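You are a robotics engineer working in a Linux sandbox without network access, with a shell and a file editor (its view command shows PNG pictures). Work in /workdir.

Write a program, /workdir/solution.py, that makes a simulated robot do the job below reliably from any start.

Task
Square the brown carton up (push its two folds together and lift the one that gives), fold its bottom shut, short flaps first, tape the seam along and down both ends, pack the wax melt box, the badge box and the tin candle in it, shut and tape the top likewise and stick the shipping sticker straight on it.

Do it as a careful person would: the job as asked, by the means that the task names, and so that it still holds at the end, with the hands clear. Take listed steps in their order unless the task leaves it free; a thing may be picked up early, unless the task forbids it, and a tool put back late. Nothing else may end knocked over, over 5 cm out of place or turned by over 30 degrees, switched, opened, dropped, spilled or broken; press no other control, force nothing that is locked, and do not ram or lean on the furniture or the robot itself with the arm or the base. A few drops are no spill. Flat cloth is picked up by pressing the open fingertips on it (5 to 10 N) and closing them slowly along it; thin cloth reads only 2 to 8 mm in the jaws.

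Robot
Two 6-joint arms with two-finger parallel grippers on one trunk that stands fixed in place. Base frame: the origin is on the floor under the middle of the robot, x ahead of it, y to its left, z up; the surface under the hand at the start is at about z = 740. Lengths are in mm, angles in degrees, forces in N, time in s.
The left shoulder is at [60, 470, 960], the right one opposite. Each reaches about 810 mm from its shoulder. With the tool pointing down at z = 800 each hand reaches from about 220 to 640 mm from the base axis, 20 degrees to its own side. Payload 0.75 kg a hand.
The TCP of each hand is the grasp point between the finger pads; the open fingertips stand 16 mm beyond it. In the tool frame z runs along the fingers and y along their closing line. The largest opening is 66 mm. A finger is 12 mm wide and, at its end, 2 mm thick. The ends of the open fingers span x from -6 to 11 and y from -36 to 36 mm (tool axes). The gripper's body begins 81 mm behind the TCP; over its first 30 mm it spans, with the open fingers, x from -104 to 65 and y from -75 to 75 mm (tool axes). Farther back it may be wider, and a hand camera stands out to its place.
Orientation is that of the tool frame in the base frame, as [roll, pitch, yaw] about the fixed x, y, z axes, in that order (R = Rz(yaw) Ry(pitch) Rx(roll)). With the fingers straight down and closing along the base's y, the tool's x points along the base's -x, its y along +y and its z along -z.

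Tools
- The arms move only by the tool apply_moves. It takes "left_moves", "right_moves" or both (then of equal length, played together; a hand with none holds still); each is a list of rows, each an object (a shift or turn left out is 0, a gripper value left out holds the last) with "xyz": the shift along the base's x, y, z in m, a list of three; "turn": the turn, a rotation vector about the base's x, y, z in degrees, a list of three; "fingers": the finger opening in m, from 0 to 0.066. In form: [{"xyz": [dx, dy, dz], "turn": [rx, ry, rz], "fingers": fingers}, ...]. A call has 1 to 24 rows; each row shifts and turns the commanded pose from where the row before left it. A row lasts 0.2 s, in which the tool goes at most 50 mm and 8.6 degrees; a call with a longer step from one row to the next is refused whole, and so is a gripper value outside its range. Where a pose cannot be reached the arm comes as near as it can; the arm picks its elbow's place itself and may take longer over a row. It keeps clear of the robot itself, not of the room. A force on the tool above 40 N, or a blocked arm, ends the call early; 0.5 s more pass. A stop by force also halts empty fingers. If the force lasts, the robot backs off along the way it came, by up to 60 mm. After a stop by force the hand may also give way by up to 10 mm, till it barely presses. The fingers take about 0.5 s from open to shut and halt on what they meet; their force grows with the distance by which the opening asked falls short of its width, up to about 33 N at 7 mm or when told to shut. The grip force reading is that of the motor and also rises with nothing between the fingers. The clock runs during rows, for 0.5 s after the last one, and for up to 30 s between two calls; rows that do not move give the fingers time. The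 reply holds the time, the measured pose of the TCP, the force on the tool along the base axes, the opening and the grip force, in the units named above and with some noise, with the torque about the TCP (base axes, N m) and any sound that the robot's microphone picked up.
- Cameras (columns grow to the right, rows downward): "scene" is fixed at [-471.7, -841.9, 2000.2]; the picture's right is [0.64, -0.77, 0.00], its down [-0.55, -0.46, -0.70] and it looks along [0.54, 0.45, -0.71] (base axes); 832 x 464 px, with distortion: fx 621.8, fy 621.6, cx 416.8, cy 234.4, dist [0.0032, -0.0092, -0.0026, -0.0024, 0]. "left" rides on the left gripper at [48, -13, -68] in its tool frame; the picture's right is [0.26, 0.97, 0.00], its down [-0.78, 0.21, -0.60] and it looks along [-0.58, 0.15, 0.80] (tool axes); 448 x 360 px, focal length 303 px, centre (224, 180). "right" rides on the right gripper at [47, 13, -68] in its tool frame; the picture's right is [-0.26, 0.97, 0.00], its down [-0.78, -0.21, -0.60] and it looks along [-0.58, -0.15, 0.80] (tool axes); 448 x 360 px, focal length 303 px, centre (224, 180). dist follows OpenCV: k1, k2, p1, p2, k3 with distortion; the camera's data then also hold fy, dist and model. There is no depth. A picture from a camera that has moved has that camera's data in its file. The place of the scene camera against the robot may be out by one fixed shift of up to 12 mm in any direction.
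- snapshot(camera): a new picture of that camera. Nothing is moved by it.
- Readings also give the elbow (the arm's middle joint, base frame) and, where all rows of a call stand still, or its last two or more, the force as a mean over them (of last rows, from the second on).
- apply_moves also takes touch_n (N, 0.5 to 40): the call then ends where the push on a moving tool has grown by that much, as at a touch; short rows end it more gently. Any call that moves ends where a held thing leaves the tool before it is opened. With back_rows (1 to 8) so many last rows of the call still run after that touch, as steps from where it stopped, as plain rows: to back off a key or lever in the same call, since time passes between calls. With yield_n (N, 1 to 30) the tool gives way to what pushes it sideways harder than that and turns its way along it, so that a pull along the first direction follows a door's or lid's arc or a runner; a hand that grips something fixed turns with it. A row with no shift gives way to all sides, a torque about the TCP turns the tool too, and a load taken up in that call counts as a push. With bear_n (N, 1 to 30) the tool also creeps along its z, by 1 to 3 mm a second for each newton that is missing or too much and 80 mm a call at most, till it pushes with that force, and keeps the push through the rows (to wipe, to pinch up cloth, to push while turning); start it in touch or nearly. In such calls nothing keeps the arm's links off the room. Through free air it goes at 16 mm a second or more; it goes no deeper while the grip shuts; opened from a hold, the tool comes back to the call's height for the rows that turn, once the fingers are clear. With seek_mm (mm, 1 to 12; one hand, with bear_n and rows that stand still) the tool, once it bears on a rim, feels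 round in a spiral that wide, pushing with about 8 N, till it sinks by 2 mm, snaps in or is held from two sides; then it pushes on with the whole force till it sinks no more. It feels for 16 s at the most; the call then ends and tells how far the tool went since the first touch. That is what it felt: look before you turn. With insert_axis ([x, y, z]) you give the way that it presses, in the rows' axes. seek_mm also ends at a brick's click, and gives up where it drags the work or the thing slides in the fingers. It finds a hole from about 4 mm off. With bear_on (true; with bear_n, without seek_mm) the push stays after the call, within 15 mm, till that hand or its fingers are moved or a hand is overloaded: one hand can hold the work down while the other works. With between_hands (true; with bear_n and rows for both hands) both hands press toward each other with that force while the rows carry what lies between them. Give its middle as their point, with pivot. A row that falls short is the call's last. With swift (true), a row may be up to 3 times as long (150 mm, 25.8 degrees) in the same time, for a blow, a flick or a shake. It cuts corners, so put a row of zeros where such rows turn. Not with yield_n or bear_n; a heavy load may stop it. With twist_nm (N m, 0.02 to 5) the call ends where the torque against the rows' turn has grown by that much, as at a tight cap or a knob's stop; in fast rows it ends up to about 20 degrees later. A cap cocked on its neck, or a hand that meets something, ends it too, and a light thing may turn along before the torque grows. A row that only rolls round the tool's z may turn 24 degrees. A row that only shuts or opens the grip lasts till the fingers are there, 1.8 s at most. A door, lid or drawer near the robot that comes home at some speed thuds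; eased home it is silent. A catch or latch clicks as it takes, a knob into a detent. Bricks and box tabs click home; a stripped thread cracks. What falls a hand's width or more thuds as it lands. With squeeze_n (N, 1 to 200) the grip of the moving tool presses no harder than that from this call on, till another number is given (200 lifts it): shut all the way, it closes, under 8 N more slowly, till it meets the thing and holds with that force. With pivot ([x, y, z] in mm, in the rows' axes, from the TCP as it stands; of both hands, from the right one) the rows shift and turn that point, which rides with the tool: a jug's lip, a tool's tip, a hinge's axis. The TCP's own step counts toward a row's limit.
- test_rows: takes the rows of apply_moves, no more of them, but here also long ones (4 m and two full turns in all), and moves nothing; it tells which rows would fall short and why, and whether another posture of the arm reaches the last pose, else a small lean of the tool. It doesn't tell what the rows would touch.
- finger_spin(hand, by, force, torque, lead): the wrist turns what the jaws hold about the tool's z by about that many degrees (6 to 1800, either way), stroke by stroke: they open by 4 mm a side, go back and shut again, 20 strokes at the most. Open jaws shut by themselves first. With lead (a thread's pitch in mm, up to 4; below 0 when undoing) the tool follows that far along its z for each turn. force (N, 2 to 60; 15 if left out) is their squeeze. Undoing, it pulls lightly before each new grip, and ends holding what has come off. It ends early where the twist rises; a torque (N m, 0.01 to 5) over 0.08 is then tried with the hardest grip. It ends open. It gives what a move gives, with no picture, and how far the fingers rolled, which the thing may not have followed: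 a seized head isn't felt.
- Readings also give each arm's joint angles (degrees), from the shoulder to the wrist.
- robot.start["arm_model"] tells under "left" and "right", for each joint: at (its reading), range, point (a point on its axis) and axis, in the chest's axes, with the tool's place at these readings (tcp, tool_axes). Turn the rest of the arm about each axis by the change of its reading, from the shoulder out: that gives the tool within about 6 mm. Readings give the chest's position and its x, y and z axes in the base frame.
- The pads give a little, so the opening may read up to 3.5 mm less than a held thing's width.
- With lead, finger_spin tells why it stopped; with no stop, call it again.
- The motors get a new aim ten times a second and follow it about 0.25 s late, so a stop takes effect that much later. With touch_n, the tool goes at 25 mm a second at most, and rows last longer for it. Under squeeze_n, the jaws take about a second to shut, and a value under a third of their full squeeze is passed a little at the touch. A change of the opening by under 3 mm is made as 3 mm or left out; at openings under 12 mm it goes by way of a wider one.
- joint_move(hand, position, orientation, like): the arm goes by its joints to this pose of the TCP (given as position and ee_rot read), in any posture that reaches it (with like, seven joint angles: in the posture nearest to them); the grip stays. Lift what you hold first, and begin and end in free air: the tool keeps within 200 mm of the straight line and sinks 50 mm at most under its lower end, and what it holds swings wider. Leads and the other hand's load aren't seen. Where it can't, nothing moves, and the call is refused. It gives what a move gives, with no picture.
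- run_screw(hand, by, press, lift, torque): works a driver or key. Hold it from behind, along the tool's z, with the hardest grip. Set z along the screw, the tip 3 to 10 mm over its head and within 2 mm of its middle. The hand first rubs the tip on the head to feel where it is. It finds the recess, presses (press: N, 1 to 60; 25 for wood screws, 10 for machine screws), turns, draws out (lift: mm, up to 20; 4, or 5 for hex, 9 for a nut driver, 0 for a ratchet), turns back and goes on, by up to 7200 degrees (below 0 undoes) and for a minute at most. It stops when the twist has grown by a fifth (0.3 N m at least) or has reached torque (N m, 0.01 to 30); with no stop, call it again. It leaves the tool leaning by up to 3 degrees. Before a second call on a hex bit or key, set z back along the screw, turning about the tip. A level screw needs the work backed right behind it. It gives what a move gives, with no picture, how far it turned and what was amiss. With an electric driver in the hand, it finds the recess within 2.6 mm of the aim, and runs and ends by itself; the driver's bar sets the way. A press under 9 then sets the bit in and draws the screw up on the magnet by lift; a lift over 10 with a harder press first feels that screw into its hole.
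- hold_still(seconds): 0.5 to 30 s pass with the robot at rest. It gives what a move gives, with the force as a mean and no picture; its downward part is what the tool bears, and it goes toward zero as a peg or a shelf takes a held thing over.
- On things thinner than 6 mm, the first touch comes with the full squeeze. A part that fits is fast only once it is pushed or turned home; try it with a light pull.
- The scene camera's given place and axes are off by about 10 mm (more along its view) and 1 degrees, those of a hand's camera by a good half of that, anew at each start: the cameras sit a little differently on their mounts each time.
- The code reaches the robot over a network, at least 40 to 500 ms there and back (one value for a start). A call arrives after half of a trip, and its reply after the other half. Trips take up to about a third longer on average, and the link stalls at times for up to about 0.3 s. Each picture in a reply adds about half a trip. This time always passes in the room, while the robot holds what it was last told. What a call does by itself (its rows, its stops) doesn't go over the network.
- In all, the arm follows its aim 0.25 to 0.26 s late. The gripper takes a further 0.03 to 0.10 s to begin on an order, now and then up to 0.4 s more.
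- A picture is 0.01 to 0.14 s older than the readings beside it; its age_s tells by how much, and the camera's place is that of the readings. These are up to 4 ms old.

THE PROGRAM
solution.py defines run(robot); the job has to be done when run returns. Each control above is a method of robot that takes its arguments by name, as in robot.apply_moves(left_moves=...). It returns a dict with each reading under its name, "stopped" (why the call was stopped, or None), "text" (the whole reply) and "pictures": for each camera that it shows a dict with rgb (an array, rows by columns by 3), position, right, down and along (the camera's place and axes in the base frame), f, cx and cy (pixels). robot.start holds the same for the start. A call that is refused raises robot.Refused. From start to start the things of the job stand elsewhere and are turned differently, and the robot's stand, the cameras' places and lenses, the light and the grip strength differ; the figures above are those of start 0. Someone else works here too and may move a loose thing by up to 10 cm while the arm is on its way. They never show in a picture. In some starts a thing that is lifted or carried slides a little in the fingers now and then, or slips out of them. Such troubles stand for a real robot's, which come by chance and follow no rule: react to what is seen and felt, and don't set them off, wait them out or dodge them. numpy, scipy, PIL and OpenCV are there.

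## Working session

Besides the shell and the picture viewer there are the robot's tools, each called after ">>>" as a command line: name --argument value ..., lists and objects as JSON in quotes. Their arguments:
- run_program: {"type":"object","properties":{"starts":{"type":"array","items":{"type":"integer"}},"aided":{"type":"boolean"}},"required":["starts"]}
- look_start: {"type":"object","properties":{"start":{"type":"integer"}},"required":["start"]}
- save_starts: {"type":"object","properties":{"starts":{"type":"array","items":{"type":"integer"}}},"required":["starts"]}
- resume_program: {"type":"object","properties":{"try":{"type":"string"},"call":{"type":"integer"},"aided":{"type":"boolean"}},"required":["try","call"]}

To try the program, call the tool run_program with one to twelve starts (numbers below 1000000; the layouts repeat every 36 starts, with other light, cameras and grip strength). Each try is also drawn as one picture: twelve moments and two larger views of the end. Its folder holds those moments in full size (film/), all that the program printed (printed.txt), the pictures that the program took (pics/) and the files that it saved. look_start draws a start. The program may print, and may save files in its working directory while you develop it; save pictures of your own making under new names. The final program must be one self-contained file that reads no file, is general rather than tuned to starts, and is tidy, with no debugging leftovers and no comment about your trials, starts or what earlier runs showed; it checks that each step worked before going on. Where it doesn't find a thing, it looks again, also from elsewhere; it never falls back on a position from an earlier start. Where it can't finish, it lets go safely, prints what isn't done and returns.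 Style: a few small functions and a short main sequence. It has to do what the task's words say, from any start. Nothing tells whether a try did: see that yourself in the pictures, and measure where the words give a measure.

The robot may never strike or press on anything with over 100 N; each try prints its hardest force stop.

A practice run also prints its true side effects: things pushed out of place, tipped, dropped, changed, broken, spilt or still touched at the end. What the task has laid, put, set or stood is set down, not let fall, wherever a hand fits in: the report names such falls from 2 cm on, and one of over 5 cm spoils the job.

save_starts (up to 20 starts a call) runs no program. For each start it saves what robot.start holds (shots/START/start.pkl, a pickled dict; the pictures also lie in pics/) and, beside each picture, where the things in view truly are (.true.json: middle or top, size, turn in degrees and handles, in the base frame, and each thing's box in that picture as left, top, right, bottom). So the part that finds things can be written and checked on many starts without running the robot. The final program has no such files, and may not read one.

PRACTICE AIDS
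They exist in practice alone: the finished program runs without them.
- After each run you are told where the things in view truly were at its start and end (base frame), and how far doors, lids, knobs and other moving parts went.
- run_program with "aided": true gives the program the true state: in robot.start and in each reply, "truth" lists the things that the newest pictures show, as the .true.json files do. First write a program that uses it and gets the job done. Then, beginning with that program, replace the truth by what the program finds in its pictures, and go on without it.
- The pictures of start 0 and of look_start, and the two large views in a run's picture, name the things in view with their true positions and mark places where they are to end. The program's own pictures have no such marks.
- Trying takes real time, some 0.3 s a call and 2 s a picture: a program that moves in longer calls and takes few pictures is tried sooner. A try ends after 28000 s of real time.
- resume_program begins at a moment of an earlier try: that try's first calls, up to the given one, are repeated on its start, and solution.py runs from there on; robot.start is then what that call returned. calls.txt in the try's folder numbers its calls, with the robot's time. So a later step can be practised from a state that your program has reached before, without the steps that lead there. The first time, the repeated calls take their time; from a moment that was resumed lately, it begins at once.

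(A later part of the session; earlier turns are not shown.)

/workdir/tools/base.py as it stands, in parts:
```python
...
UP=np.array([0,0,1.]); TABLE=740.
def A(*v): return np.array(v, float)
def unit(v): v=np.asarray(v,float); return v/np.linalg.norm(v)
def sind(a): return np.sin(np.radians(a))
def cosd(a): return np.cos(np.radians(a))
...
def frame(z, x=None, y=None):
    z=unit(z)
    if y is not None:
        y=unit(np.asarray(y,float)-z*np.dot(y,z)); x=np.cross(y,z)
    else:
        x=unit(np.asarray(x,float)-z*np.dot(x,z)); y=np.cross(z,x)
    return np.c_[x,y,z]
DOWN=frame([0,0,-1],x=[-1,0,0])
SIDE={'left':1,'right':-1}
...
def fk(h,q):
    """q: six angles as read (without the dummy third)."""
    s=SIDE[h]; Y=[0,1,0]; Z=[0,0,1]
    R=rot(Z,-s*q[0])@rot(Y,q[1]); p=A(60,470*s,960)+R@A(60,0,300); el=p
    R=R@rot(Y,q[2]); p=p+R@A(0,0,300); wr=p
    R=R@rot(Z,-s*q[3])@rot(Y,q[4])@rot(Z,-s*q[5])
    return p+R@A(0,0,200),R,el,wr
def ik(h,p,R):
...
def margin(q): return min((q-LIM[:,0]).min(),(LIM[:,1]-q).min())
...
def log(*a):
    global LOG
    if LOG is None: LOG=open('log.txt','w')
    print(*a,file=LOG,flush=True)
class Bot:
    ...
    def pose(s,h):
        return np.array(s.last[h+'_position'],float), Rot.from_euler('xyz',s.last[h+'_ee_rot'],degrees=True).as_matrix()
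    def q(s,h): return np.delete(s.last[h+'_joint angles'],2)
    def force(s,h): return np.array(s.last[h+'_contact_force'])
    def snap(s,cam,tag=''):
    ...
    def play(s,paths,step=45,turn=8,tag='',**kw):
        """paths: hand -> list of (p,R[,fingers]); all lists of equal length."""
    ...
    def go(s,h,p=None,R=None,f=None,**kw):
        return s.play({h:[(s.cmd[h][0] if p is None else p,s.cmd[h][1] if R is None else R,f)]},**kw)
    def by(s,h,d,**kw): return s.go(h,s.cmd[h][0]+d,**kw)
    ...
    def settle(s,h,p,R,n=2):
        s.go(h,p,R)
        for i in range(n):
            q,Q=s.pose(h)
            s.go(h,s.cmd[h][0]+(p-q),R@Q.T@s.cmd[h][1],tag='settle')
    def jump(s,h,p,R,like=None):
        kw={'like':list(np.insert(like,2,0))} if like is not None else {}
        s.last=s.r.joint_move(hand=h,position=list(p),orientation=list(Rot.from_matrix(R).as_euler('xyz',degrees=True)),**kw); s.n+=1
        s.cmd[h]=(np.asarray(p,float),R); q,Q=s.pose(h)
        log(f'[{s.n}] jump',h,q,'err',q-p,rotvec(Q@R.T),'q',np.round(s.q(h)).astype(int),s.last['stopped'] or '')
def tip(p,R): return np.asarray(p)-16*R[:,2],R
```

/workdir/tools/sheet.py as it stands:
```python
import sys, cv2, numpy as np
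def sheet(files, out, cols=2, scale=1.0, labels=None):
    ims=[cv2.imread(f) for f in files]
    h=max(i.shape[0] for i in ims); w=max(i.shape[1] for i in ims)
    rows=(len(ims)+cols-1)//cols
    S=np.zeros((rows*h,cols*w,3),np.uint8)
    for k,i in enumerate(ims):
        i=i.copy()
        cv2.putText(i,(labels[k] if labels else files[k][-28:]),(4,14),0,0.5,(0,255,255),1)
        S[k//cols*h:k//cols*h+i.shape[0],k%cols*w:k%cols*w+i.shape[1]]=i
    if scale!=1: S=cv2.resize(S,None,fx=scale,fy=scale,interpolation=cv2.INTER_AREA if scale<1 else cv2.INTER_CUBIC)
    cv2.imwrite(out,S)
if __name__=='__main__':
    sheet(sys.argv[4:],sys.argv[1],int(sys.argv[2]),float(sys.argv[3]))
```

```bash
cd /workdir; tools/lg | grep 'press\|===\|snap right\|stopped in row.*[^H]; ' | sed 's/ op .*//; s/ [lfbr][tb]f=-\?0//g'
```

```text
 [2] snap right lw=2 bw=178 ([358.0, -149.0, 742.0], -79.0, 0)
=== variant 20 0 0
[9] press l at [342. -39.4 764.2] err [3.2 11. 1. ] [0.7 0.7 -0.9] F [-9.2 20.3 12.5]
[9] press r at [410.9 -411.8 758.7] err [5.1 -16.9 -3.2] [-0.4 0.9 -2.6] F [5.3 -10. -0.3]
[10] press l at [345.2 -44.3 764.7] err [4.5 15.9 1.5] [1.3 0.7 -1.5] F [-11.6 28.3 18.1]
[10] press r at [413.2 -415.7 758.4] err [9.3 -30.6 -3.5] [-0.8 0.4 -3.5] F [8. -18.8 -2.3]
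[11] press l at [348.6 -48.9 765.1] err [6. 21.1 1.9] [1.5 0.5 -1.9] F [2.2 -2.2 4.6]
[11] press r at [415.1 -420.7 758.5] err [13.1 -45.5 -3.4] [-1.3 -0.1 -4. ] F [-0.8 -1. -0.6]
 stopped in row 3 (left hand): the force on the tool passed its limit at 40 N (the readings are from after the stop); the commanded pose is now the measured one
 [12] snap right lw=2 rw=2 bw=178 ([367.0, -160.0, 742.0], -79.0, 0)
 [16] snap right lw=2 rw=2 bw=178 ([366.0, -159.0, 742.0], -79.0, 0)
=== variant 20 0 4
[26] press l at [350.2 -51.6 764.3] err [3.4 8.8 1.3] [0.7 -0.1 -0.2] F [-8.7 18.6 11. ]
[26] press r at [420.4 -423.9 763.9] err [6.6 -19. -3.5] [-0.5 -0.6 -1.1] F [4.7 -10.6 -1.6]
[27] press l at [353.9 -56.6 764.3] err [5.2 13.6 1.3] [1.4 -0. -0.8] F [-11.5 28.5 17.8]
[27] press r at [423.2 -428.5 764.5] err [11.3 -33.4 -2.9] [-1.1 -1.7 -1.9] F [7.7 -19.6 -2.6]
[28] press l at [357.3 -61.5 764.9] err [6.7 18.5 1.9] [1.9 -0.1 -1.3] F [1.2 -2.2 5.7]
[28] press r at [425.5 -433.9 764.3] err [15.5 -48.7 -3.1] [-1.7 -2.3 -2.2] F [-0.2 -1.3 0. ]
 stopped in row 3 (left hand): the force on the tool passed its limit at 40 N (the readings are from after the stop); the commanded pose is now the measured one
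 [29] snap right lw=2 rw=2 bw=178 ([382.0, -172.0, 742.0], -76.0, 0)
 [33] snap right lw=2 rw=2 bw=178 ([382.0, -171.0, 742.0], -76.0, 0)
=== variant 12 0 0
[40] press l at [364.2 -74.2 767.4] err [6. 1.4 4.6] [-0.7 -0.9 -0. ] F [-4.5 8. 5.2]
[40] press r at [449.2 -429.1 758.1] err [7.1 -17.1 -2.9] [-0.3 -0.1 -2.6] F [5.3 -6.3 -1. ]
[41] press l at [367.2 -84.3 767.7] err [6.6 1. 4.9] [-0.9 -0.7 0. ] F [-5.2 9.8 7. ]
[41] press r at [447.8 -421.9 758.5] err [8.1 -19.7 -2.5] [-0.3 -0.1 -3. ] F [6.9 -6.9 -0.2]
[42] press l at [369.8 -92.8 768.6] err [6.7 2.2 5.8] [-0.9 -0.7 0. ] F [-5.3 9.5 7.8]
[42] press r at [445.8 -414.7 758.8] err [8.6 -22.2 -2.2] [-0.4 -0.1 -3.4] F [7. -8. -1.6]
 [43] snap right lw=2 rw=2 bw=178 ([377.0, -159.0, 742.0], -76.0, 0)
[44] press l at [369.6 -93.3 768.5] err [4.1 11.4 5.7] [-0.9 -0.7 0. ] F [-5.5 10.7 6.7]
[44] press r at [445.4 -411.8 758.7] err [10.6 -29. -2.3] [-0.4 -0.2 -3.1] F [4.9 -7.6 0.2]
 [45] snap right lw=2 rw=2 bw=178 ([376.0, -158.0, 742.0], -76.0, 0)
[46] press l at [369.4 -94.7 768.8] err [2. 17.8 6. ] [-0.9 -0.7 0. ] F [-4.1 9.7 6.6]
[46] press r at [444.8 -406.3 758.7] err [11.9 -31.2 -2.3] [-0.4 -0.2 -3.2] F [6.3 -7.4 0.7]
 [47] snap right lw=2 rw=2 bw=178 ([374.0, -153.0, 742.0], -75.0, 0)
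 [51] snap right lw=2 rw=2 bw=178 ([365.0, -132.0, 742.0], -76.0, 0)
=== variant 3 0 0
[58] press l at [338.7 -17.9 760.6] err [-3.1 21.1 -1.8] [-0.5 -0.6 0.6] F [-4.3 8.1 1.4]
[58] press r at [436.5 -385.6 756.9] err [12. -15.1 -3. ] [0.2 -1.4 -0.1] F [3.5 -1.7 -0.8]
[59] press l at [342. -22.7 759.1] err [-2.2 26. -3.3] [0.4 -0.2 1. ] F [-7.4 17. 6.7]
[59] press r at [436.9 -388.6 757.1] err [14.8 -27.8 -2.8] [-0.1 -1.4 -2.3] F [4.4 -8.2 -1.6]
[60] press l at [346. -28.4 759.1] err [-0.7 30. -3.3] [1. 0.1 0.5] F [-10.9 24.9 11.9]
[60] press r at [438.3 -394.5 756.8] err [18.7 -43.4 -3.1] [-0.6 -1.6 -3.9] F [7.2 -16.6 -1.4]
 [61] snap right lw=2 rw=2 bw=178 ([370.0, -142.0, 742.0], -76.0, 0)
[62] press l at [350. -33.3 759.3] err [0.9 34.8 -3.1] [2. 0.4 -0.2] F [-14.3 33.6 17.1]
[62] press r at [439.1 -399.3 757.1] err [21.9 -57.9 -2.8] [-1.1 -1.8 -4.5] F [8.3 -23.7 -1.7]
 [63] snap right lw=2 rw=2 bw=178 ([373.0, -147.0, 742.0], -77.0, 0)
[64] press l at [351.4 -34.1 759.2] err [0.4 41.8 -3.2] [2.1 0.3 -0.3] F [2.7 -4.1 4. ]
[64] press r at [439.7 -401.6 757.2] err [24.4 -67.9 -2.7] [-1.2 -1.8 -4.7] F [1. -0.8 0.2]
 stopped in row 2 (left hand): the force on the tool passed its limit at 40 N (the readings are from after the stop); the commanded pose is now the measured one
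 [65] snap right lw=2 rw=2 bw=178 ([374.0, -148.0, 742.0], -77.0, 0)
```

```bash
cd /workdir; python3 - <<'E'
import pickle,numpy as np,cv2
S=pickle.load(open('runs/010_start252/shots.pkl','rb'))
S9=pickle.load(open('runs/009_start252/shots.pkl','rb'))
T={}
for s in S9:
    if s['n'] in (16,18,20,22): 
        for t in s['truth']: T[t['name']]=t
c=T['brown carton']; o=np.array(c['centre']); y=np.radians(c['yaw']); M=np.array([[np.cos(y),np.sin(y),0],[-np.sin(y),np.cos(y),0],[0,0,1]])
np.set_printoptions(precision=1,suppress=True)
for n,t in T.items():
    if 'pivot' in t: print(n[13:],'c',M@(t['centre']-o),'piv',M@(t['pivot']-o),'h',M@(t['handles'][0]-o) if 'handles' in t else '')
a=cv2.imread('runs/010_start252/v027_right.png')[90:240,130:380]
b=cv2.imread('runs/009_start252/v011_left.png')[70:220,198:448]
c=cv2.imread('runs/006_start1/pics/019_left.png')[0:150,198:448]
d=cv2.imread('runs/006_start1/pics/003_right.png')[0:150,0:250]
g=lambda a:cv2.resize((255*(a/255.)**0.7).astype(np.uint8),None,fx=3,fy=3,interpolation=cv2.INTER_CUBIC)
cv2.imwrite('view/a.png',np.vstack([np.hstack([g(a),g(b)]),np.hstack([g(c),g(d)])]))
E
```

```text
right wall c [180.4   0.6   2. ] piv [105.1   1.    1. ] h 
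left wall c [-29.6  -0.4   6. ] piv [45.9  0.2  7. ] h 
back wall c [149.8   0.4   9. ] piv [254.9   1.4   7. ] h 
left bottom flap c [-28.8 -85.1   6. ] piv [-29.6 -47.2   6. ] h [  -5.1 -115.1    7. ]
left top flap c [-30.5  84.4   6. ] piv [-29.7  46.5   6. ] h [-30.6 115.    6. ]
back bottom flap c [150.9 -88.4   9. ] piv [150.3 -49.6   9. ] h [ 185.  -117.5    9. ]
front bottom flap c [  1.1 -88.8   0. ] piv [  0.3 -51.    0. ] h [ -33.3 -118.8    0. ]
back top flap c [149.9  90.    9. ] piv [150.5  51.2   9. ] h [149.6 119.7   9. ]
front top flap c [-0.1 88.6  0. ] piv [ 0.7 50.8  0. ] h [ -0.4 118.3   0. ]
```

View /workdir/view/a.png

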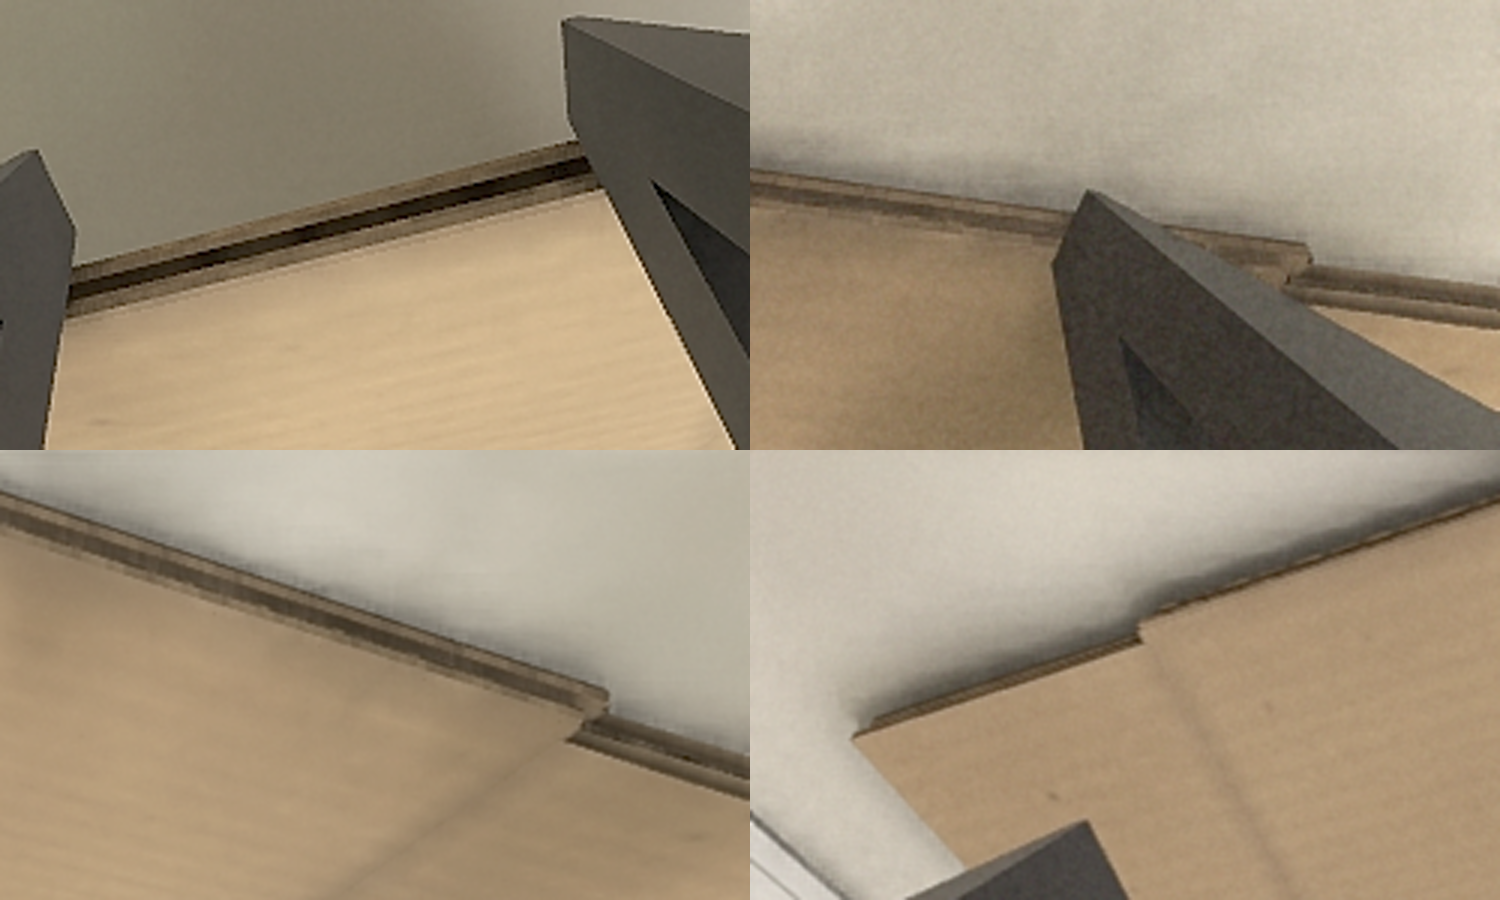

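```bash
cd /workdir
cat > tools/e5.py <<'E'
def run(robot):
    b=Bot(robot)
    b.snap('scene')
    c=b.T['brown carton']; o=A(*c['centre'][:2],TABLE); u=A(cosd(c['yaw']),sind(c['yaw']),0); v=np.cross(UP,u)
    P=lambda a,bb,z:o+a*u+bb*v+z*UP
    RL=frame(-UP+0.05*u,x=-v)
    RR=frame(-sind(15)*u-cosd(15)*UP,x=u)
    b.play({'left':[tip(P(35,-75,70),RL)+(0,)],'right':[tip(P(270,-20,70),RR)+(40,)]})
    b.settle('left',*tip(P(35,-75,25),RL),n=1); b.settle('right',*tip(P(272,-20,20),RR),n=1)
    b.snap('left')
    b.by('right',A(0,0,-35),step=4,touch_n=4,tag='down'); b.by('right',A(0,0,3)); b.by('right',-12*u)
    b.by('left',A(0,0,-35),step=4,touch_n=4,tag='down')
    b.snap('left')
    for i in range(6): b.by('left',4*u-0.7*UP)
    b.snap('left')
    b.by('left',-3*UP)
    b.by('right',-15*u,step=4)
    p0=b.cmd['right'][0]
    for th in [8,12,16,20]:
        b.go('right',p0+150*((cosd(th)-1)*u+(sind(th)-sind(2))*UP),step=6,tag=f'th{th}')
        b.snap('left')
    b.snap('scene')
E
cat tools/base.py tools/e5.py > solution.py
```

```text
(no output)
```

>>> run_program --starts '[14]' --aided true

```text
start 14: the program ran to its end; ended at 26 s after 30 calls; force stops 0; side effects: order carton back bottom is still touched; picture: runs/012_start14/film.png
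truly, at the start (base frame, mm): brown carton middle [383.0, -21.0, 742.0], turned -89.0 degrees; wax melt box middle [255.0, 391.0, 756.0], turned -18.0 degrees; brown carton inside top [338.0, -22.0, 818.0], turned -89.0 degrees; badge box middle [329.0, 142.0, 754.0], turned 151.0 degrees; tin candle middle [302.0, 262.0, 758.0], turned 171.0 degrees; shipping sticker middle [459.0, 232.0, 815.0], turned -61.0 degrees; brown carton left wall middle [382.0, 9.0, 748.0], turned to 2.0 degrees (shut 90.0, open 0.0); brown carton left bottom flap middle [297.0, 7.0, 748.0], turned to 0.0 degrees (shut 90.0, open 0.0); brown carton front bottom flap middle [294.0, -23.0, 742.0], turned to 0.0 degrees (shut 90.0, open 0.0); brown carton back wall middle [386.0, -171.0, 751.0], turned to 178.0 degrees (shut 90.0, open 0.0); brown carton left top flap middle [467.0, 11.0, 748.0], turned to 0.0 degrees (shut 90.0, open 0.0); brown carton back bottom flap middle [297.0, -173.0, 751.0], turned to 0.0 degrees (shut 90.0, open 0.0); brown carton front top flap middle [472.0, -19.0, 742.0], turned to 0.0 degrees (shut 90.0, open 0.0); brown carton back top flap middle [475.0, -169.0, 751.0], turned to 0.0 degrees (shut 90.0, open 0.0); label feeder middle [481.0, 244.0, 777.0], turned -61.0 degrees; red tape gun middle [439.0, -399.0, 769.0], turned 25.0 degrees
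truly, at the end (base frame, mm): brown carton middle [379.0, -19.0, 742.0], turned -86.0 degrees; wax melt box middle [255.0, 391.0, 756.0], turned -18.0 degrees; brown carton inside top [335.0, -22.0, 818.0], turned -86.0 degrees; badge box middle [329.0, 142.0, 754.0], turned 151.0 degrees; tin candle middle [302.0, 262.0, 758.0], turned 171.0 degrees; shipping sticker middle [459.0, 232.0, 815.0], turned -61.0 degrees; brown carton front bottom flap middle [291.0, -25.0, 742.0], turned to 0.0 degrees (shut 90.0, open 0.0); brown carton left bottom flap middle [292.0, 5.0, 748.0], turned to 0.3 degrees (shut 90.0, open 0.0); brown carton right wall middle [392.0, -199.0, 744.0], turned to 2.0 degrees (shut 90.0, open 0.0); brown carton back bottom flap middle [301.0, -175.0, 751.0], turned to 0.5 degrees (shut 90.0, open 0.0); brown carton right bottom flap middle [307.0, -204.0, 744.0], turned to -0.1 degrees (shut 90.0, open 0.0); brown carton back wall middle [390.0, -168.0, 751.0], turned to 178.0 degrees (shut 90.0, open 0.0); brown carton left wall middle [377.0, 11.0, 748.0], turned to 2.0 degrees (shut 90.0, open 0.0); red tape gun middle [439.0, -399.0, 769.0], turned 25.0 degrees; brown carton back top flap middle [479.0, -162.0, 751.0], turned to 0.0 degrees (shut 90.0, open 0.0); brown carton front top flap middle [468.0, -12.0, 742.0], turned to 0.2 degrees (shut 90.0, open 0.0)
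truly, parts that move: brown carton left wall turns from 90 (shut) to 0 (open) degrees: 2 at the start, 2 to 2 on the way, 2 at the end; brown carton left bottom flap turns from 90 (shut) to 0 (open) degrees: 0 at the start, 0 to 0.4 on the way, 0.3 at the end; brown carton front bottom flap turns from 90 (shut) to 0 (open) degrees: 0 at the start, 0 to 0 on the way, 0 at the end; brown carton back wall turns from 90 (shut) to 0 (open) degrees: 178 at the start, 178 to 178 on the way, 178 at the end; brown carton left top flap turns from 90 (shut) to 0 (open) degrees: 0 at the start, 0 to 0 on the way, 0 at the end; brown carton back bottom flap turns from 90 (shut) to 0 (open) degrees: 0 at the start, 0 to 0.5 on the way, 0.5 at the end; brown carton front top flap turns from 90 (shut) to 0 (open) degrees: 0 at the start, 0 to 0.2 on the way, 0.2 at the end; brown carton back top flap turns from 90 (shut) to 0 (open) degrees: 0 at the start, 0 to 0 on the way, 0 at the end
```

```bash
cd /workdir; tools/lg | tail -n +8| sed 's/ op .*//; s/ [lfbr][tb]f=-\?0//g'; python3 tools/show.py - 4 380 5-50
```

```text
 [7] snap left lw=2 bw=178 ([383.0, -21.0, 742.0], -89.0, 0)
[8] down r at [368.4 -299.3 759.7] err [1.1 -1.4 29.1] [0.7 1.4 0.3] F [-1.6 0. 5.7]
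 stopped in row 6 (right hand): TOUCH; 
[9] r at [367.9 -299.4 759.9] err [0.6 -1.5 -2.8] [0.7 1.5 0.4] F [2.3 1.5 -0.6]
[10] r at [364.3 -289.4 760.7] err [-2.8 -3.5 -2. ] [0.6 1.7 0.4] F [-1. -1.2 -0.2]
[11] down l at [310.5 -58. 762. ] err [2.4 0.2 19.2] [-0.5 -1.2 0. ] F [-0.7 0.3 3.7]
 stopped in row 9 (left hand): TOUCH; 
 [12] snap left lw=2 bw=178 ([383.0, -21.0, 742.0], -89.0, 0)
[13] l at [311.9 -61. 765.2] err [3.7 1.2 3.9] [-0.6 -1.4 0.1] F [-2.8 6.7 0.7]
[14] l at [311.9 -65.1 765. ] err [3.6 1.1 4.4] [-0.6 -1.4 0.1] F [-1.9 6.3 1. ]
[15] l at [312.3 -69.1 763.5] err [4. 1.1 3.6] [-0.6 -1.4 0.1] F [-2.7 6.5 1.2]
[16] l at [312.5 -72.8 763. ] err [4.1 1.4 3.8] [-0.6 -1.4 0.1] F [-3.2 6.6 1. ]
[17] l at [313.2 -77.7 762.6] err [4.7 0.5 4.1] [-0.6 -1.4 0.1] F [-3. 6.9 0.7]
[18] l at [313.6 -81. 762.4] err [5.1 1.2 4.6] [-0.6 -1.4 0.2] F [-2.8 7.7 2.6]
 [19] snap left lw=2 bw=178 ([383.0, -23.0, 742.0], -88.0, 0)
[20] l at [313.8 -81.9 762.2] err [5.3 0.3 7.4] [-0.7 -1.5 0.2] F [-2.5 8.3 4.1]
[21] r at [366.7 -285.9 761.1] err [-0.2 -15. -1.6] [0.4 1.6 -0.1] F [-1. -6.2 2. ]
[22] th8 r at [362.1 -282.4 768.4] err [-4.7 -13. -9.9] [-0. 2.8 -0.8] F [-0.6 -3.5 -2.1]
 [23] snap left bw=178 lw=2 ([380.0, -19.0, 742.0], -87.0, 0)
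[24] th12 r at [360.6 -275.1 779.1] err [-6.2 -7.5 -9.6] [0.3 2.5 0.2] F [-0.5 -0.5 -2.7]
 [25] snap left bw=178 lw=2 ([379.0, -19.0, 742.0], -86.0, 0)
[26] th16 r at [360.6 -272.4 790.1] err [-6.2 -7.3 -8.7] [0.3 2.6 0.2] F [-0.4 -0.6 -2.6]
 [27] snap left bw=178 lw=2 ([379.0, -19.0, 742.0], -86.0, 0)
[28] th20 r at [360.7 -268.5 799.9] err [-6. -6.6 -8.9] [0.2 2.6 0.3] F [-0.7 -0.3 -1.5]
 [29] snap left bw=178 lw=2 ([379.0, -19.0, 742.0], -86.0, 0)
 [30] snap scene bw=178 lw=2 ([379.0, -19.0, 742.0], -86.0, 0)
```

View /workdir/view/a.png

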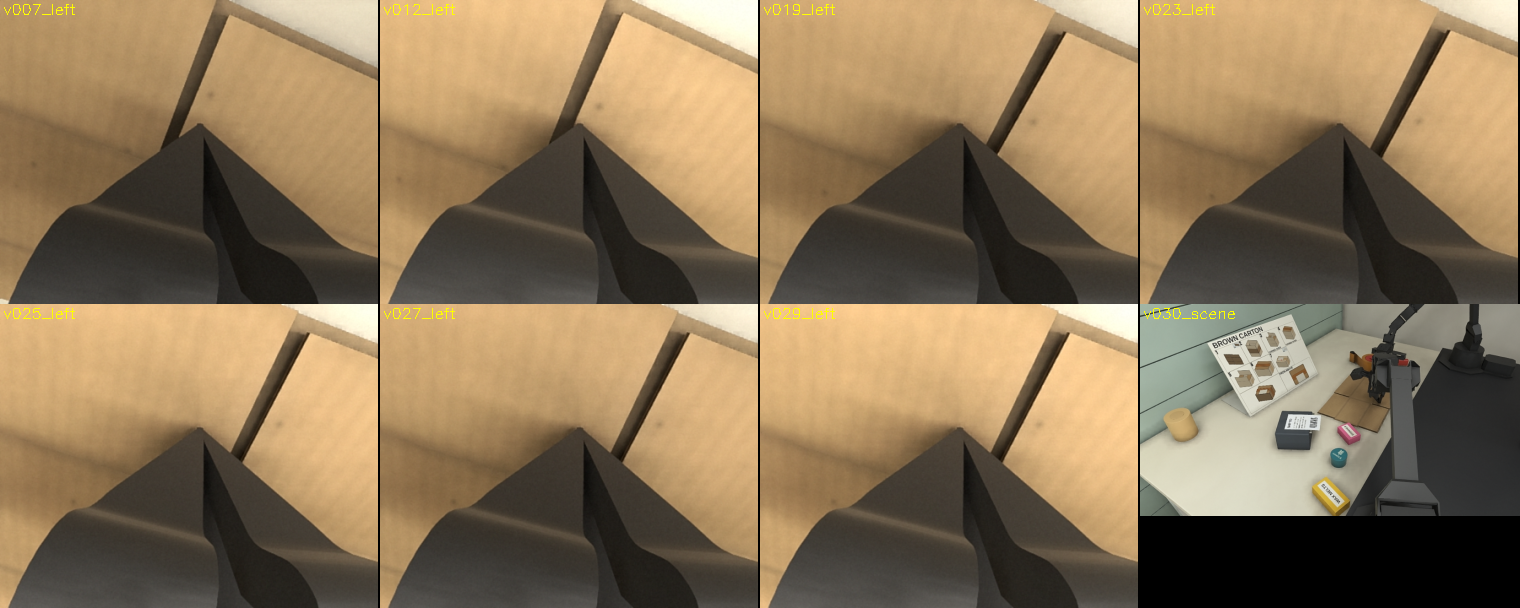

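```bash
cd /workdir; cat > tools/ortho.py <<'E'
import numpy as np,cv2,pickle,json
def project(pic,P):
    P=np.asarray(P,float); d=P-pic['position']
    z=d@pic['along']; x=d@pic['right']/z; y=d@pic['down']/z
    if 'dist' in pic:
        k1,k2,p1,p2,k3=pic['dist']; r=x*x+y*y; k=1+k1*r+k2*r*r+k3*r**3
        x,y=x*k+2*p1*x*y+p2*(r+2*x*x),y*k+p1*(r+2*y*y)+2*p2*x*y
    return np.stack([pic['cx']+pic['f']*x,pic['cy']+pic.get('fy',pic['f'])*y],-1),z
def ortho(pic,z,x0=50,x1=850,y0=-900,y1=600,res=2.5):
    X,Y=np.meshgrid(np.arange(x1,x0,-res),np.arange(y1,y0,-res),indexing='ij')
    uv,d=project(pic,np.stack([X,Y,X*0+z],-1)); uv[d<10]=-9
    im=cv2.remap(pic['rgb'][...,::-1].copy(),uv[...,0].astype('f4')-.5,uv[...,1].astype('f4')-.5,cv2.INTER_LINEAR)
    return im
def grid(im,x0=50,x1=850,y0=-900,y1=600,res=2.5):
    for x in range(100,x1,100):
        r=int((x1-x)/res); im[r,::4]=(0,255,255); cv2.putText(im,str(x),(0,r),0,0.35,(0,255,255),1)
    for y in range(-800,y1,200):
        c=int((y1-y)/res); im[::4,c]=(0,255,255); cv2.putText(im,str(y),(c,10),0,0.35,(0,255,255),1)
    return im
E
python3 - <<'E'
import sys; sys.path.insert(0,'tools')
from ortho import *
ims=[]
for s in [0,3,7,5]:
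    p=pickle.load(open(f'shots/{s}/start.pkl','rb'))['pictures']['scene']
    ims.append(np.hstack([grid(ortho(p,z)) for z in (740,833)]))
cv2.imwrite('view/a.png',np.vstack(ims))
E
```

```text
(no output)
```

View /workdir/view/a.png

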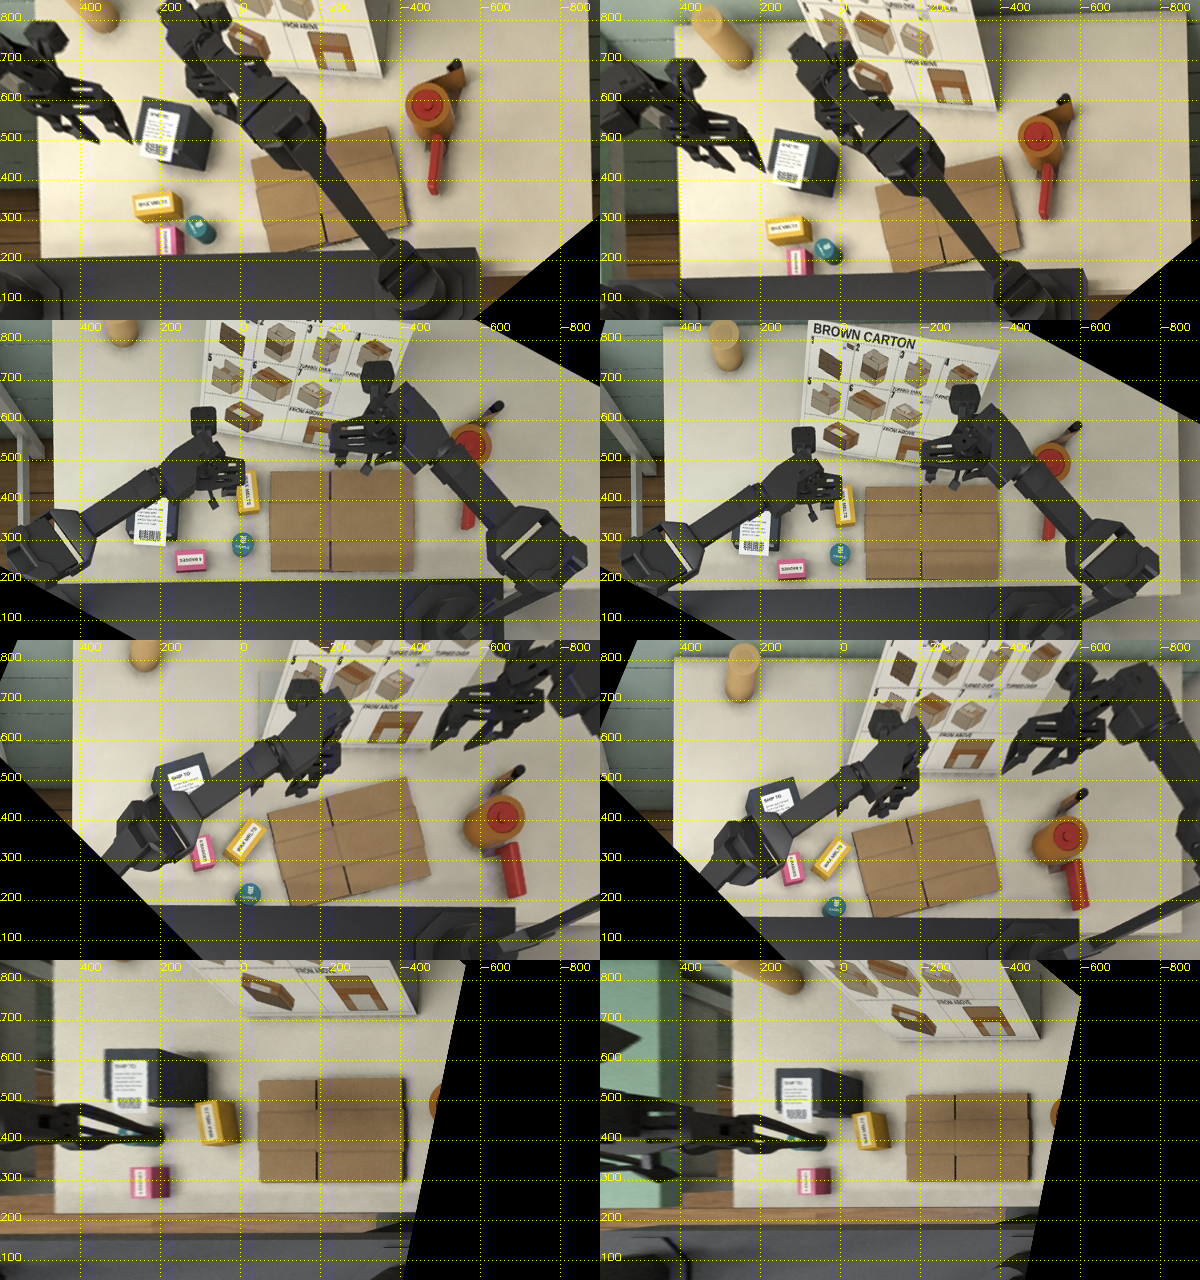

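```bash
cd /workdir
cat > tools/e6.py <<'E'
def run(robot):
    b=Bot(robot); rng=np.random.default_rng(1); D=[]
    b.snap('scene')
    o=A(400,-80,745)
    if 'left wall' in b.T: o=A(*b.T['left wall']['centre'])+A(0,-100,0)
    park={'left':A(330,380,1020),'right':A(330,-480,1020)}
    for h in SIDE: b.jump(h,park[h],DOWN)
    for h in SIDE:
        k=0
        while k<22:
            az=rng.uniform(-180,180); tilt=rng.uniform(0,50); d=rng.uniform(230,380)
            look=-A(sind(tilt)*cosd(az),sind(tilt)*sind(az),cosd(tilt))
            roll=rng.uniform(-180,180)
            C=frame(look,x=[cosd(roll),sind(roll),0])
            s=SIDE[h]; M=np.c_[unit([0.26*s,0.97,0]),unit([-.78,.21*s,-.6]),unit([-.58,.15*s,.8])]
            R=Rot.from_matrix(C@M.T).as_matrix(); p=o+rng.normal(0,25,3)*A(1,1,0)+35*C[:,1]-d*look-R@A(48,-13*s,-68)
            S=ik(h,p,R)
            if not S or margin(S[0])<12 or abs(S[0][3])>100 or S[0][4]<15 or R[2,2]>-0.35 or p[2]<880 or p[0]>500 or p[0]<230 or (p-200*R[:,2])[0]>480 or S[0][2]<35: continue
            k+=1
            try: b.jump(h,p,R,like=S[0])
            except robot.Refused as e: log('refused',e); continue
            D.append((h,*b.cmd[h],*b.pose(h),b.q(h),b.force(h),'jump'))
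            for j in range(2):
                b.go(h,b.cmd[h][0]+rng.normal(0,7,3),Rot.from_rotvec(rng.normal(0,1.5,3),degrees=True).as_matrix()@b.cmd[h][1])
                D.append((h,*b.cmd[h],*b.pose(h),b.q(h),b.force(h),'go'))
            b.snap(h)
        b.jump(h,park[h],DOWN,like=ik(h,park[h],DOWN)[0])
    b.snap('scene')
    pickle.dump(D,open('D.pkl','wb'))
E
cat tools/base.py tools/e6.py > solution.py
```

```text
(no output)
```

>>> run_program --starts '[33,38]' --aided true

```text
start 33: the program ran to its end; ended at 185 s after 182 calls; force stops 0; side effects: none; picture: runs/013_start33/film.png
truly, at the start (base frame, mm): brown carton middle [469.0, -5.0, 742.0], turned -90.0 degrees; wax melt box middle [469.0, 180.0, 756.0], turned 0.0 degrees; brown carton inside top [424.0, -5.0, 818.0], turned -90.0 degrees; badge box middle [612.0, 133.0, 754.0], turned 179.0 degrees; tin candle middle [457.0, 272.0, 758.0], turned 40.0 degrees; shipping sticker middle [554.0, 290.0, 815.0], turned -90.0 degrees; brown carton front bottom flap middle [380.0, -5.0, 742.0], turned to 0.0 degrees (shut 90.0, open 0.0); brown carton back bottom flap middle [380.0, -155.0, 751.0], turned to 0.0 degrees (shut 90.0, open 0.0); brown carton left bottom flap middle [384.0, 25.0, 748.0], turned to 0.0 degrees (shut 90.0, open 0.0); label feeder middle [580.0, 290.0, 777.0], turned -90.0 degrees; brown carton right bottom flap middle [384.0, -185.0, 744.0], turned to -0.0 degrees (shut 90.0, open 0.0); brown carton left wall middle [469.0, 25.0, 748.0], turned to 2.0 degrees (shut 90.0, open 0.0); brown carton back wall middle [469.0, -155.0, 751.0], turned to 178.0 degrees (shut 90.0, open 0.0); brown carton right wall middle [469.0, -185.0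, 744.0], turned to 2.0 degrees (shut 90.0, open 0.0); brown carton left top flap middle [554.0, 25.0, 748.0], turned to 0.0 degrees (shut 90.0, open 0.0); brown carton front top flap middle [558.0, -5.0, 742.0], turned to 0.0 degrees (shut 90.0, open 0.0)
truly, at the end (base frame, mm): brown carton middle [469.0, -5.0, 742.0], turned -90.0 degrees; wax melt box middle [469.0, 180.0, 756.0], turned 0.0 degrees; brown carton inside top [424.0, -5.0, 818.0], turned -90.0 degrees; badge box middle [612.0, 133.0, 754.0], turned 179.0 degrees; tin candle middle [457.0, 272.0, 758.0], turned 40.0 degrees; shipping sticker middle [554.0, 290.0, 815.0], turned -90.0 degrees; red tape gun middle [483.0, -416.0, 769.0], turned 10.0 degrees; label feeder middle [580.0, 290.0, 777.0], turned -90.0 degrees; brown carton right bottom flap middle [384.0, -185.0, 744.0], turned to -0.0 degrees (shut 90.0, open 0.0); brown carton back bottom flap middle [380.0, -155.0, 751.0], turned to 0.0 degrees (shut 90.0, open 0.0); brown carton right wall middle [469.0, -185.0, 744.0], turned to 2.0 degrees (shut 90.0, open 0.0); brown carton back wall middle [469.0, -155.0, 751.0], turned to 178.0 degrees (shut 90.0, open 0.0); brown carton left bottom flap middle [384.0, 25.0, 748.0], turned to 0.0 degrees (shut 90.0, open 0.0)
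truly, parts that move: brown carton front bottom flap turns from 90 (shut) to 0 (open) degrees: 0 at the start, 0 to 0 on the way, 0 at the end; brown carton back bottom flap turns from 90 (shut) to 0 (open) degrees: 0 at the start, 0 to 0 on the way, 0 at the end; brown carton left bottom flap turns from 90 (shut) to 0 (open) degrees: 0 at the start, 0 to 0 on the way, 0 at the end; brown carton right bottom flap turns from 90 (shut) to 0 (open) degrees: -0 at the start, -0 to -0 on the way, -0 at the end; brown carton left wall turns from 90 (shut) to 0 (open) degrees: 2 at the start, 2 to 2 on the way, 2 at the end; brown carton back wall turns from 90 (shut) to 0 (open) degrees: 178 at the start, 178 to 178 on the way, 178 at the end; brown carton right wall turns from 90 (shut) to 0 (open) degrees: 2 at the start, 2 to 2 on the way, 2 at the end; brown carton left top flap turns from 90 (shut) to 0 (open) degrees: 0 at the start, 0 to 0 on the way, 0 at the end

start 38: the program ran to its end; ended at 250 s after 182 calls; force stops 0; side effects: none; picture: runs/013_start38/film.png
truly, at the start (base frame, mm): brown carton middle [460.0, -90.0, 742.0], turned -90.0 degrees; wax melt box middle [347.0, 303.0, 756.0], turned -123.0 degrees; brown carton inside top [416.0, -90.0, 818.0], turned -90.0 degrees; badge box middle [337.0, 146.0, 754.0], turned 98.0 degrees; tin candle middle [447.0, 153.0, 758.0], turned -129.0 degrees; shipping sticker middle [539.0, 179.0, 815.0], turned -92.0 degrees; brown carton left bottom flap middle [375.0, -60.0, 748.0], turned to 0.0 degrees (shut 90.0, open 0.0); brown carton front bottom flap middle [371.0, -90.0, 742.0], turned to 0.0 degrees (shut 90.0, open 0.0); brown carton left wall middle [460.0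, -60.0, 748.0], turned to 2.0 degrees (shut 90.0, open 0.0); brown carton back bottom flap middle [372.0, -240.0, 751.0], turned to 0.0 degrees (shut 90.0, open 0.0); brown carton right bottom flap middle [376.0, -270.0, 744.0], turned to -0.0 degrees (shut 90.0, open 0.0); label feeder middle [565.0, 178.0, 777.0], turned -92.0 degrees; brown carton back wall middle [461.0, -240.0, 751.0], turned to 178.0 degrees (shut 90.0, open 0.0); brown carton left top flap middle [545.0, -59.0, 748.0], turned to 0.0 degrees (shut 90.0, open 0.0); brown carton right wall middle [461.0, -270.0, 744.0], turned to 2.0 degrees (shut 90.0, open 0.0); brown carton front top flap middle [549.0, -89.0, 742.0], turned to 0.0 degrees (shut 90.0, open 0.0)
truly, at the end (base frame, mm): brown carton middle [460.0, -90.0, 742.0], turned -90.0 degrees; brown carton inside top [416.0, -90.0, 818.0], turned -90.0 degrees; shipping sticker middle [539.0, 179.0, 815.0], turned -92.0 degrees; red tape gun middle [484.0, -495.0, 769.0], turned 18.0 degrees; brown carton right bottom flap middle [376.0, -270.0, 744.0], turned to -0.0 degrees (shut 90.0, open 0.0); brown carton back bottom flap middle [372.0, -240.0, 751.0], turned to 0.0 degrees (shut 90.0, open 0.0); brown carton right wall middle [461.0, -270.0, 744.0], turned to 2.0 degrees (shut 90.0, open 0.0); brown carton back wall middle [461.0, -240.0, 751.0], turned to 178.0 degrees (shut 90.0, open 0.0); label feeder middle [565.0, 178.0, 777.0], turned -92.0 degrees; brown carton right top flap middle [546.0, -269.0, 744.0], turned to -0.0 degrees (shut 90.0, open 0.0); brown carton back top flap middle [550.0, -239.0, 751.0], turned to 0.0 degrees (shut 90.0, open 0.0)
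truly, parts that move: brown carton left bottom flap turns from 90 (shut) to 0 (open) degrees: 0 at the start, 0 to 0 on the way, 0 at the end; brown carton front bottom flap turns from 90 (shut) to 0 (open) degrees: 0 at the start, 0 to 0 on the way, 0 at the end; brown carton left wall turns from 90 (shut) to 0 (open) degrees: 2 at the start, 2 to 2 on the way, 2 at the end; brown carton back bottom flap turns from 90 (shut) to 0 (open) degrees: 0 at the start, 0 to 0 on the way, 0 at the end; brown carton right bottom flap turns from 90 (shut) to 0 (open) degrees: -0 at the start, -0 to -0 on the way, -0 at the end; brown carton back wall turns from 90 (shut) to 0 (open) degrees: 178 at the start, 178 to 178 on the way, 178 at the end; brown carton left top flap turns from 90 (shut) to 0 (open) degrees: 0 at the start, 0 to 0 on the way, 0 at the end; brown carton right wall turns from 90 (shut) to 0 (open) degrees: 2 at the start, 2 to 2 on the way, 2 at the end
```

```bash
cd /workdir; cat > tools/fric.py <<'E'
exec(open('/workdir/tools/base.py').read())
np.set_printoptions(precision=2)
def near(h,p,R,q): return min(ik(h,p,R),key=lambda s:np.abs(s-q).max())
for run in ['013_start33','013_start38']:
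  D=pickle.load(open(f'/workdir/runs/{run}/D.pkl','rb'))
  for h in SIDE:
    E=[];S=[];G=[];prev=None
    for d in D:
        if d[0]!=h: continue
        qc=near(h,d[1],d[2],d[5]); qm=near(h,d[3],d[4],d[5])
        if prev is not None:
            E.append(qm-qc); S.append(qm-prev)
            p,R,el,wr=fk(h,qm); sh=A(60,470*SIDE[h],960); a=unit((wr-sh)*A(1,1,0))
            ax5=np.cross(unit(wr-el),R[:,2]); ax5=unit(ax5)*np.sign(qm[4])
            G.append([0,((el-sh)@a*1.5+(wr-sh)@a+ (p-sh)@a*.5)/1000,((wr-el)@a+(p-el)@a*.5)/1000,np.cross(R[:,2],-UP)@unit(wr-el),np.cross(R[:,2],-UP)@ax5,0])
        prev=qm
    E,S,G=map(np.array,(E,S,G))
    print(run,h)
    for j in range(6):
        m=np.abs(S[:,j])>0.25; X=np.c_[np.ones(m.sum()),np.sign(S[m,j]),G[m,j]]
        c=np.linalg.lstsq(X,E[m,j],rcond=None)[0]; print('  j',j,'const,sign,grav',c,'res',round((E[m,j]-X@c).std(),2),'n',m.sum(),'mean+',E[m&(S[:,j]>0),j].mean().round(2),'mean-',E[m&(S[:,j]<0),j].mean().round(2))
E
python3 tools/fric.py
```

```text
013_start33 left
  j 0 const,sign,grav [-0.02 -0.06  0.  ] res 0.11 n 49 mean+ -0.09 mean- 0.04
  j 1 const,sign,grav [ 0.62 -0.87  0.49] res 0.32 n 46 mean+ 0.33 mean- 2.03
  j 2 const,sign,grav [ 0.94 -0.45 -0.88] res 0.32 n 56 mean+ 0.08 mean- 0.97
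  j 3 const,sign,grav [ 0.04 -0.26 -0.47] res 0.3 n 58 mean+ -0.23 mean- 0.39
  j 4 const,sign,grav [-0.11 -0.24  0.32] res 0.28 n 63 mean+ -0.26 mean- 0.23
  j 5 const,sign,grav [-0.01 -0.18  0.  ] res 0.31 n 58 mean+ -0.19 mean- 0.17
013_start33 right
  j 0 const,sign,grav [-0.01 -0.13  0.  ] res 0.08 n 46 mean+ -0.14 mean- 0.12
  j 1 const,sign,grav [ 0.06 -0.77  1.02] res 0.12 n 36 mean+ 0.31 mean- 1.74
  j 2 const,sign,grav [ 0.34 -0.49  0.24] res 0.23 n 56 mean+ -0.04 mean- 0.94
  j 3 const,sign,grav [-0.05 -0.22  0.4 ] res 0.25 n 57 mean+ -0.26 mean- 0.22
  j 4 const,sign,grav [ 0.02 -0.28  0.3 ] res 0.22 n 61 mean+ -0.24 mean- 0.34
  j 5 const,sign,grav [ 0.07 -0.2   0.  ] res 0.24 n 58 mean+ -0.14 mean- 0.27
013_start38 left
  j 0 const,sign,grav [ 0.01 -0.08  0.  ] res 0.1 n 52 mean+ -0.07 mean- 0.09
  j 1 const,sign,grav [ 0.77 -0.93  0.38] res 0.34 n 45 mean+ 0.31 mean- 2.13
  j 2 const,sign,grav [-0.05 -0.56  1.3 ] res 0.43 n 57 mean+ 0.01 mean- 1.15
  j 3 const,sign,grav [ 0.04 -0.22 -0.28] res 0.32 n 58 mean+ -0.19 mean- 0.29
  j 4 const,sign,grav [-0.01 -0.22  0.07] res 0.27 n 61 mean+ -0.22 mean- 0.23
  j 5 const,sign,grav [ 0.05 -0.25  0.  ] res 0.32 n 60 mean+ -0.2 mean- 0.29
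013_start38 right
  j 0 const,sign,grav [ 0.01 -0.1   0.  ] res 0.1 n 55 mean+ -0.09 mean- 0.11
  j 1 const,sign,grav [ 0.1  -0.81  0.98] res 0.16 n 44 mean+ 0.17 mean- 1.74
  j 2 const,sign,grav [-0.1  -0.53  1.32] res 0.2 n 56 mean+ -0.07 mean- 1.0
  j 3 const,sign,grav [-0.03 -0.21  0.31] res 0.23 n 58 mean+ -0.19 mean- 0.29
  j 4 const,sign,grav [ 0.02 -0.33  0.09] res 0.18 n 56 mean+ -0.32 mean- 0.36
  j 5 const,sign,grav [ 0.09 -0.26  0.  ] res 0.25 n 60 mean+ -0.17 mean- 0.35
```

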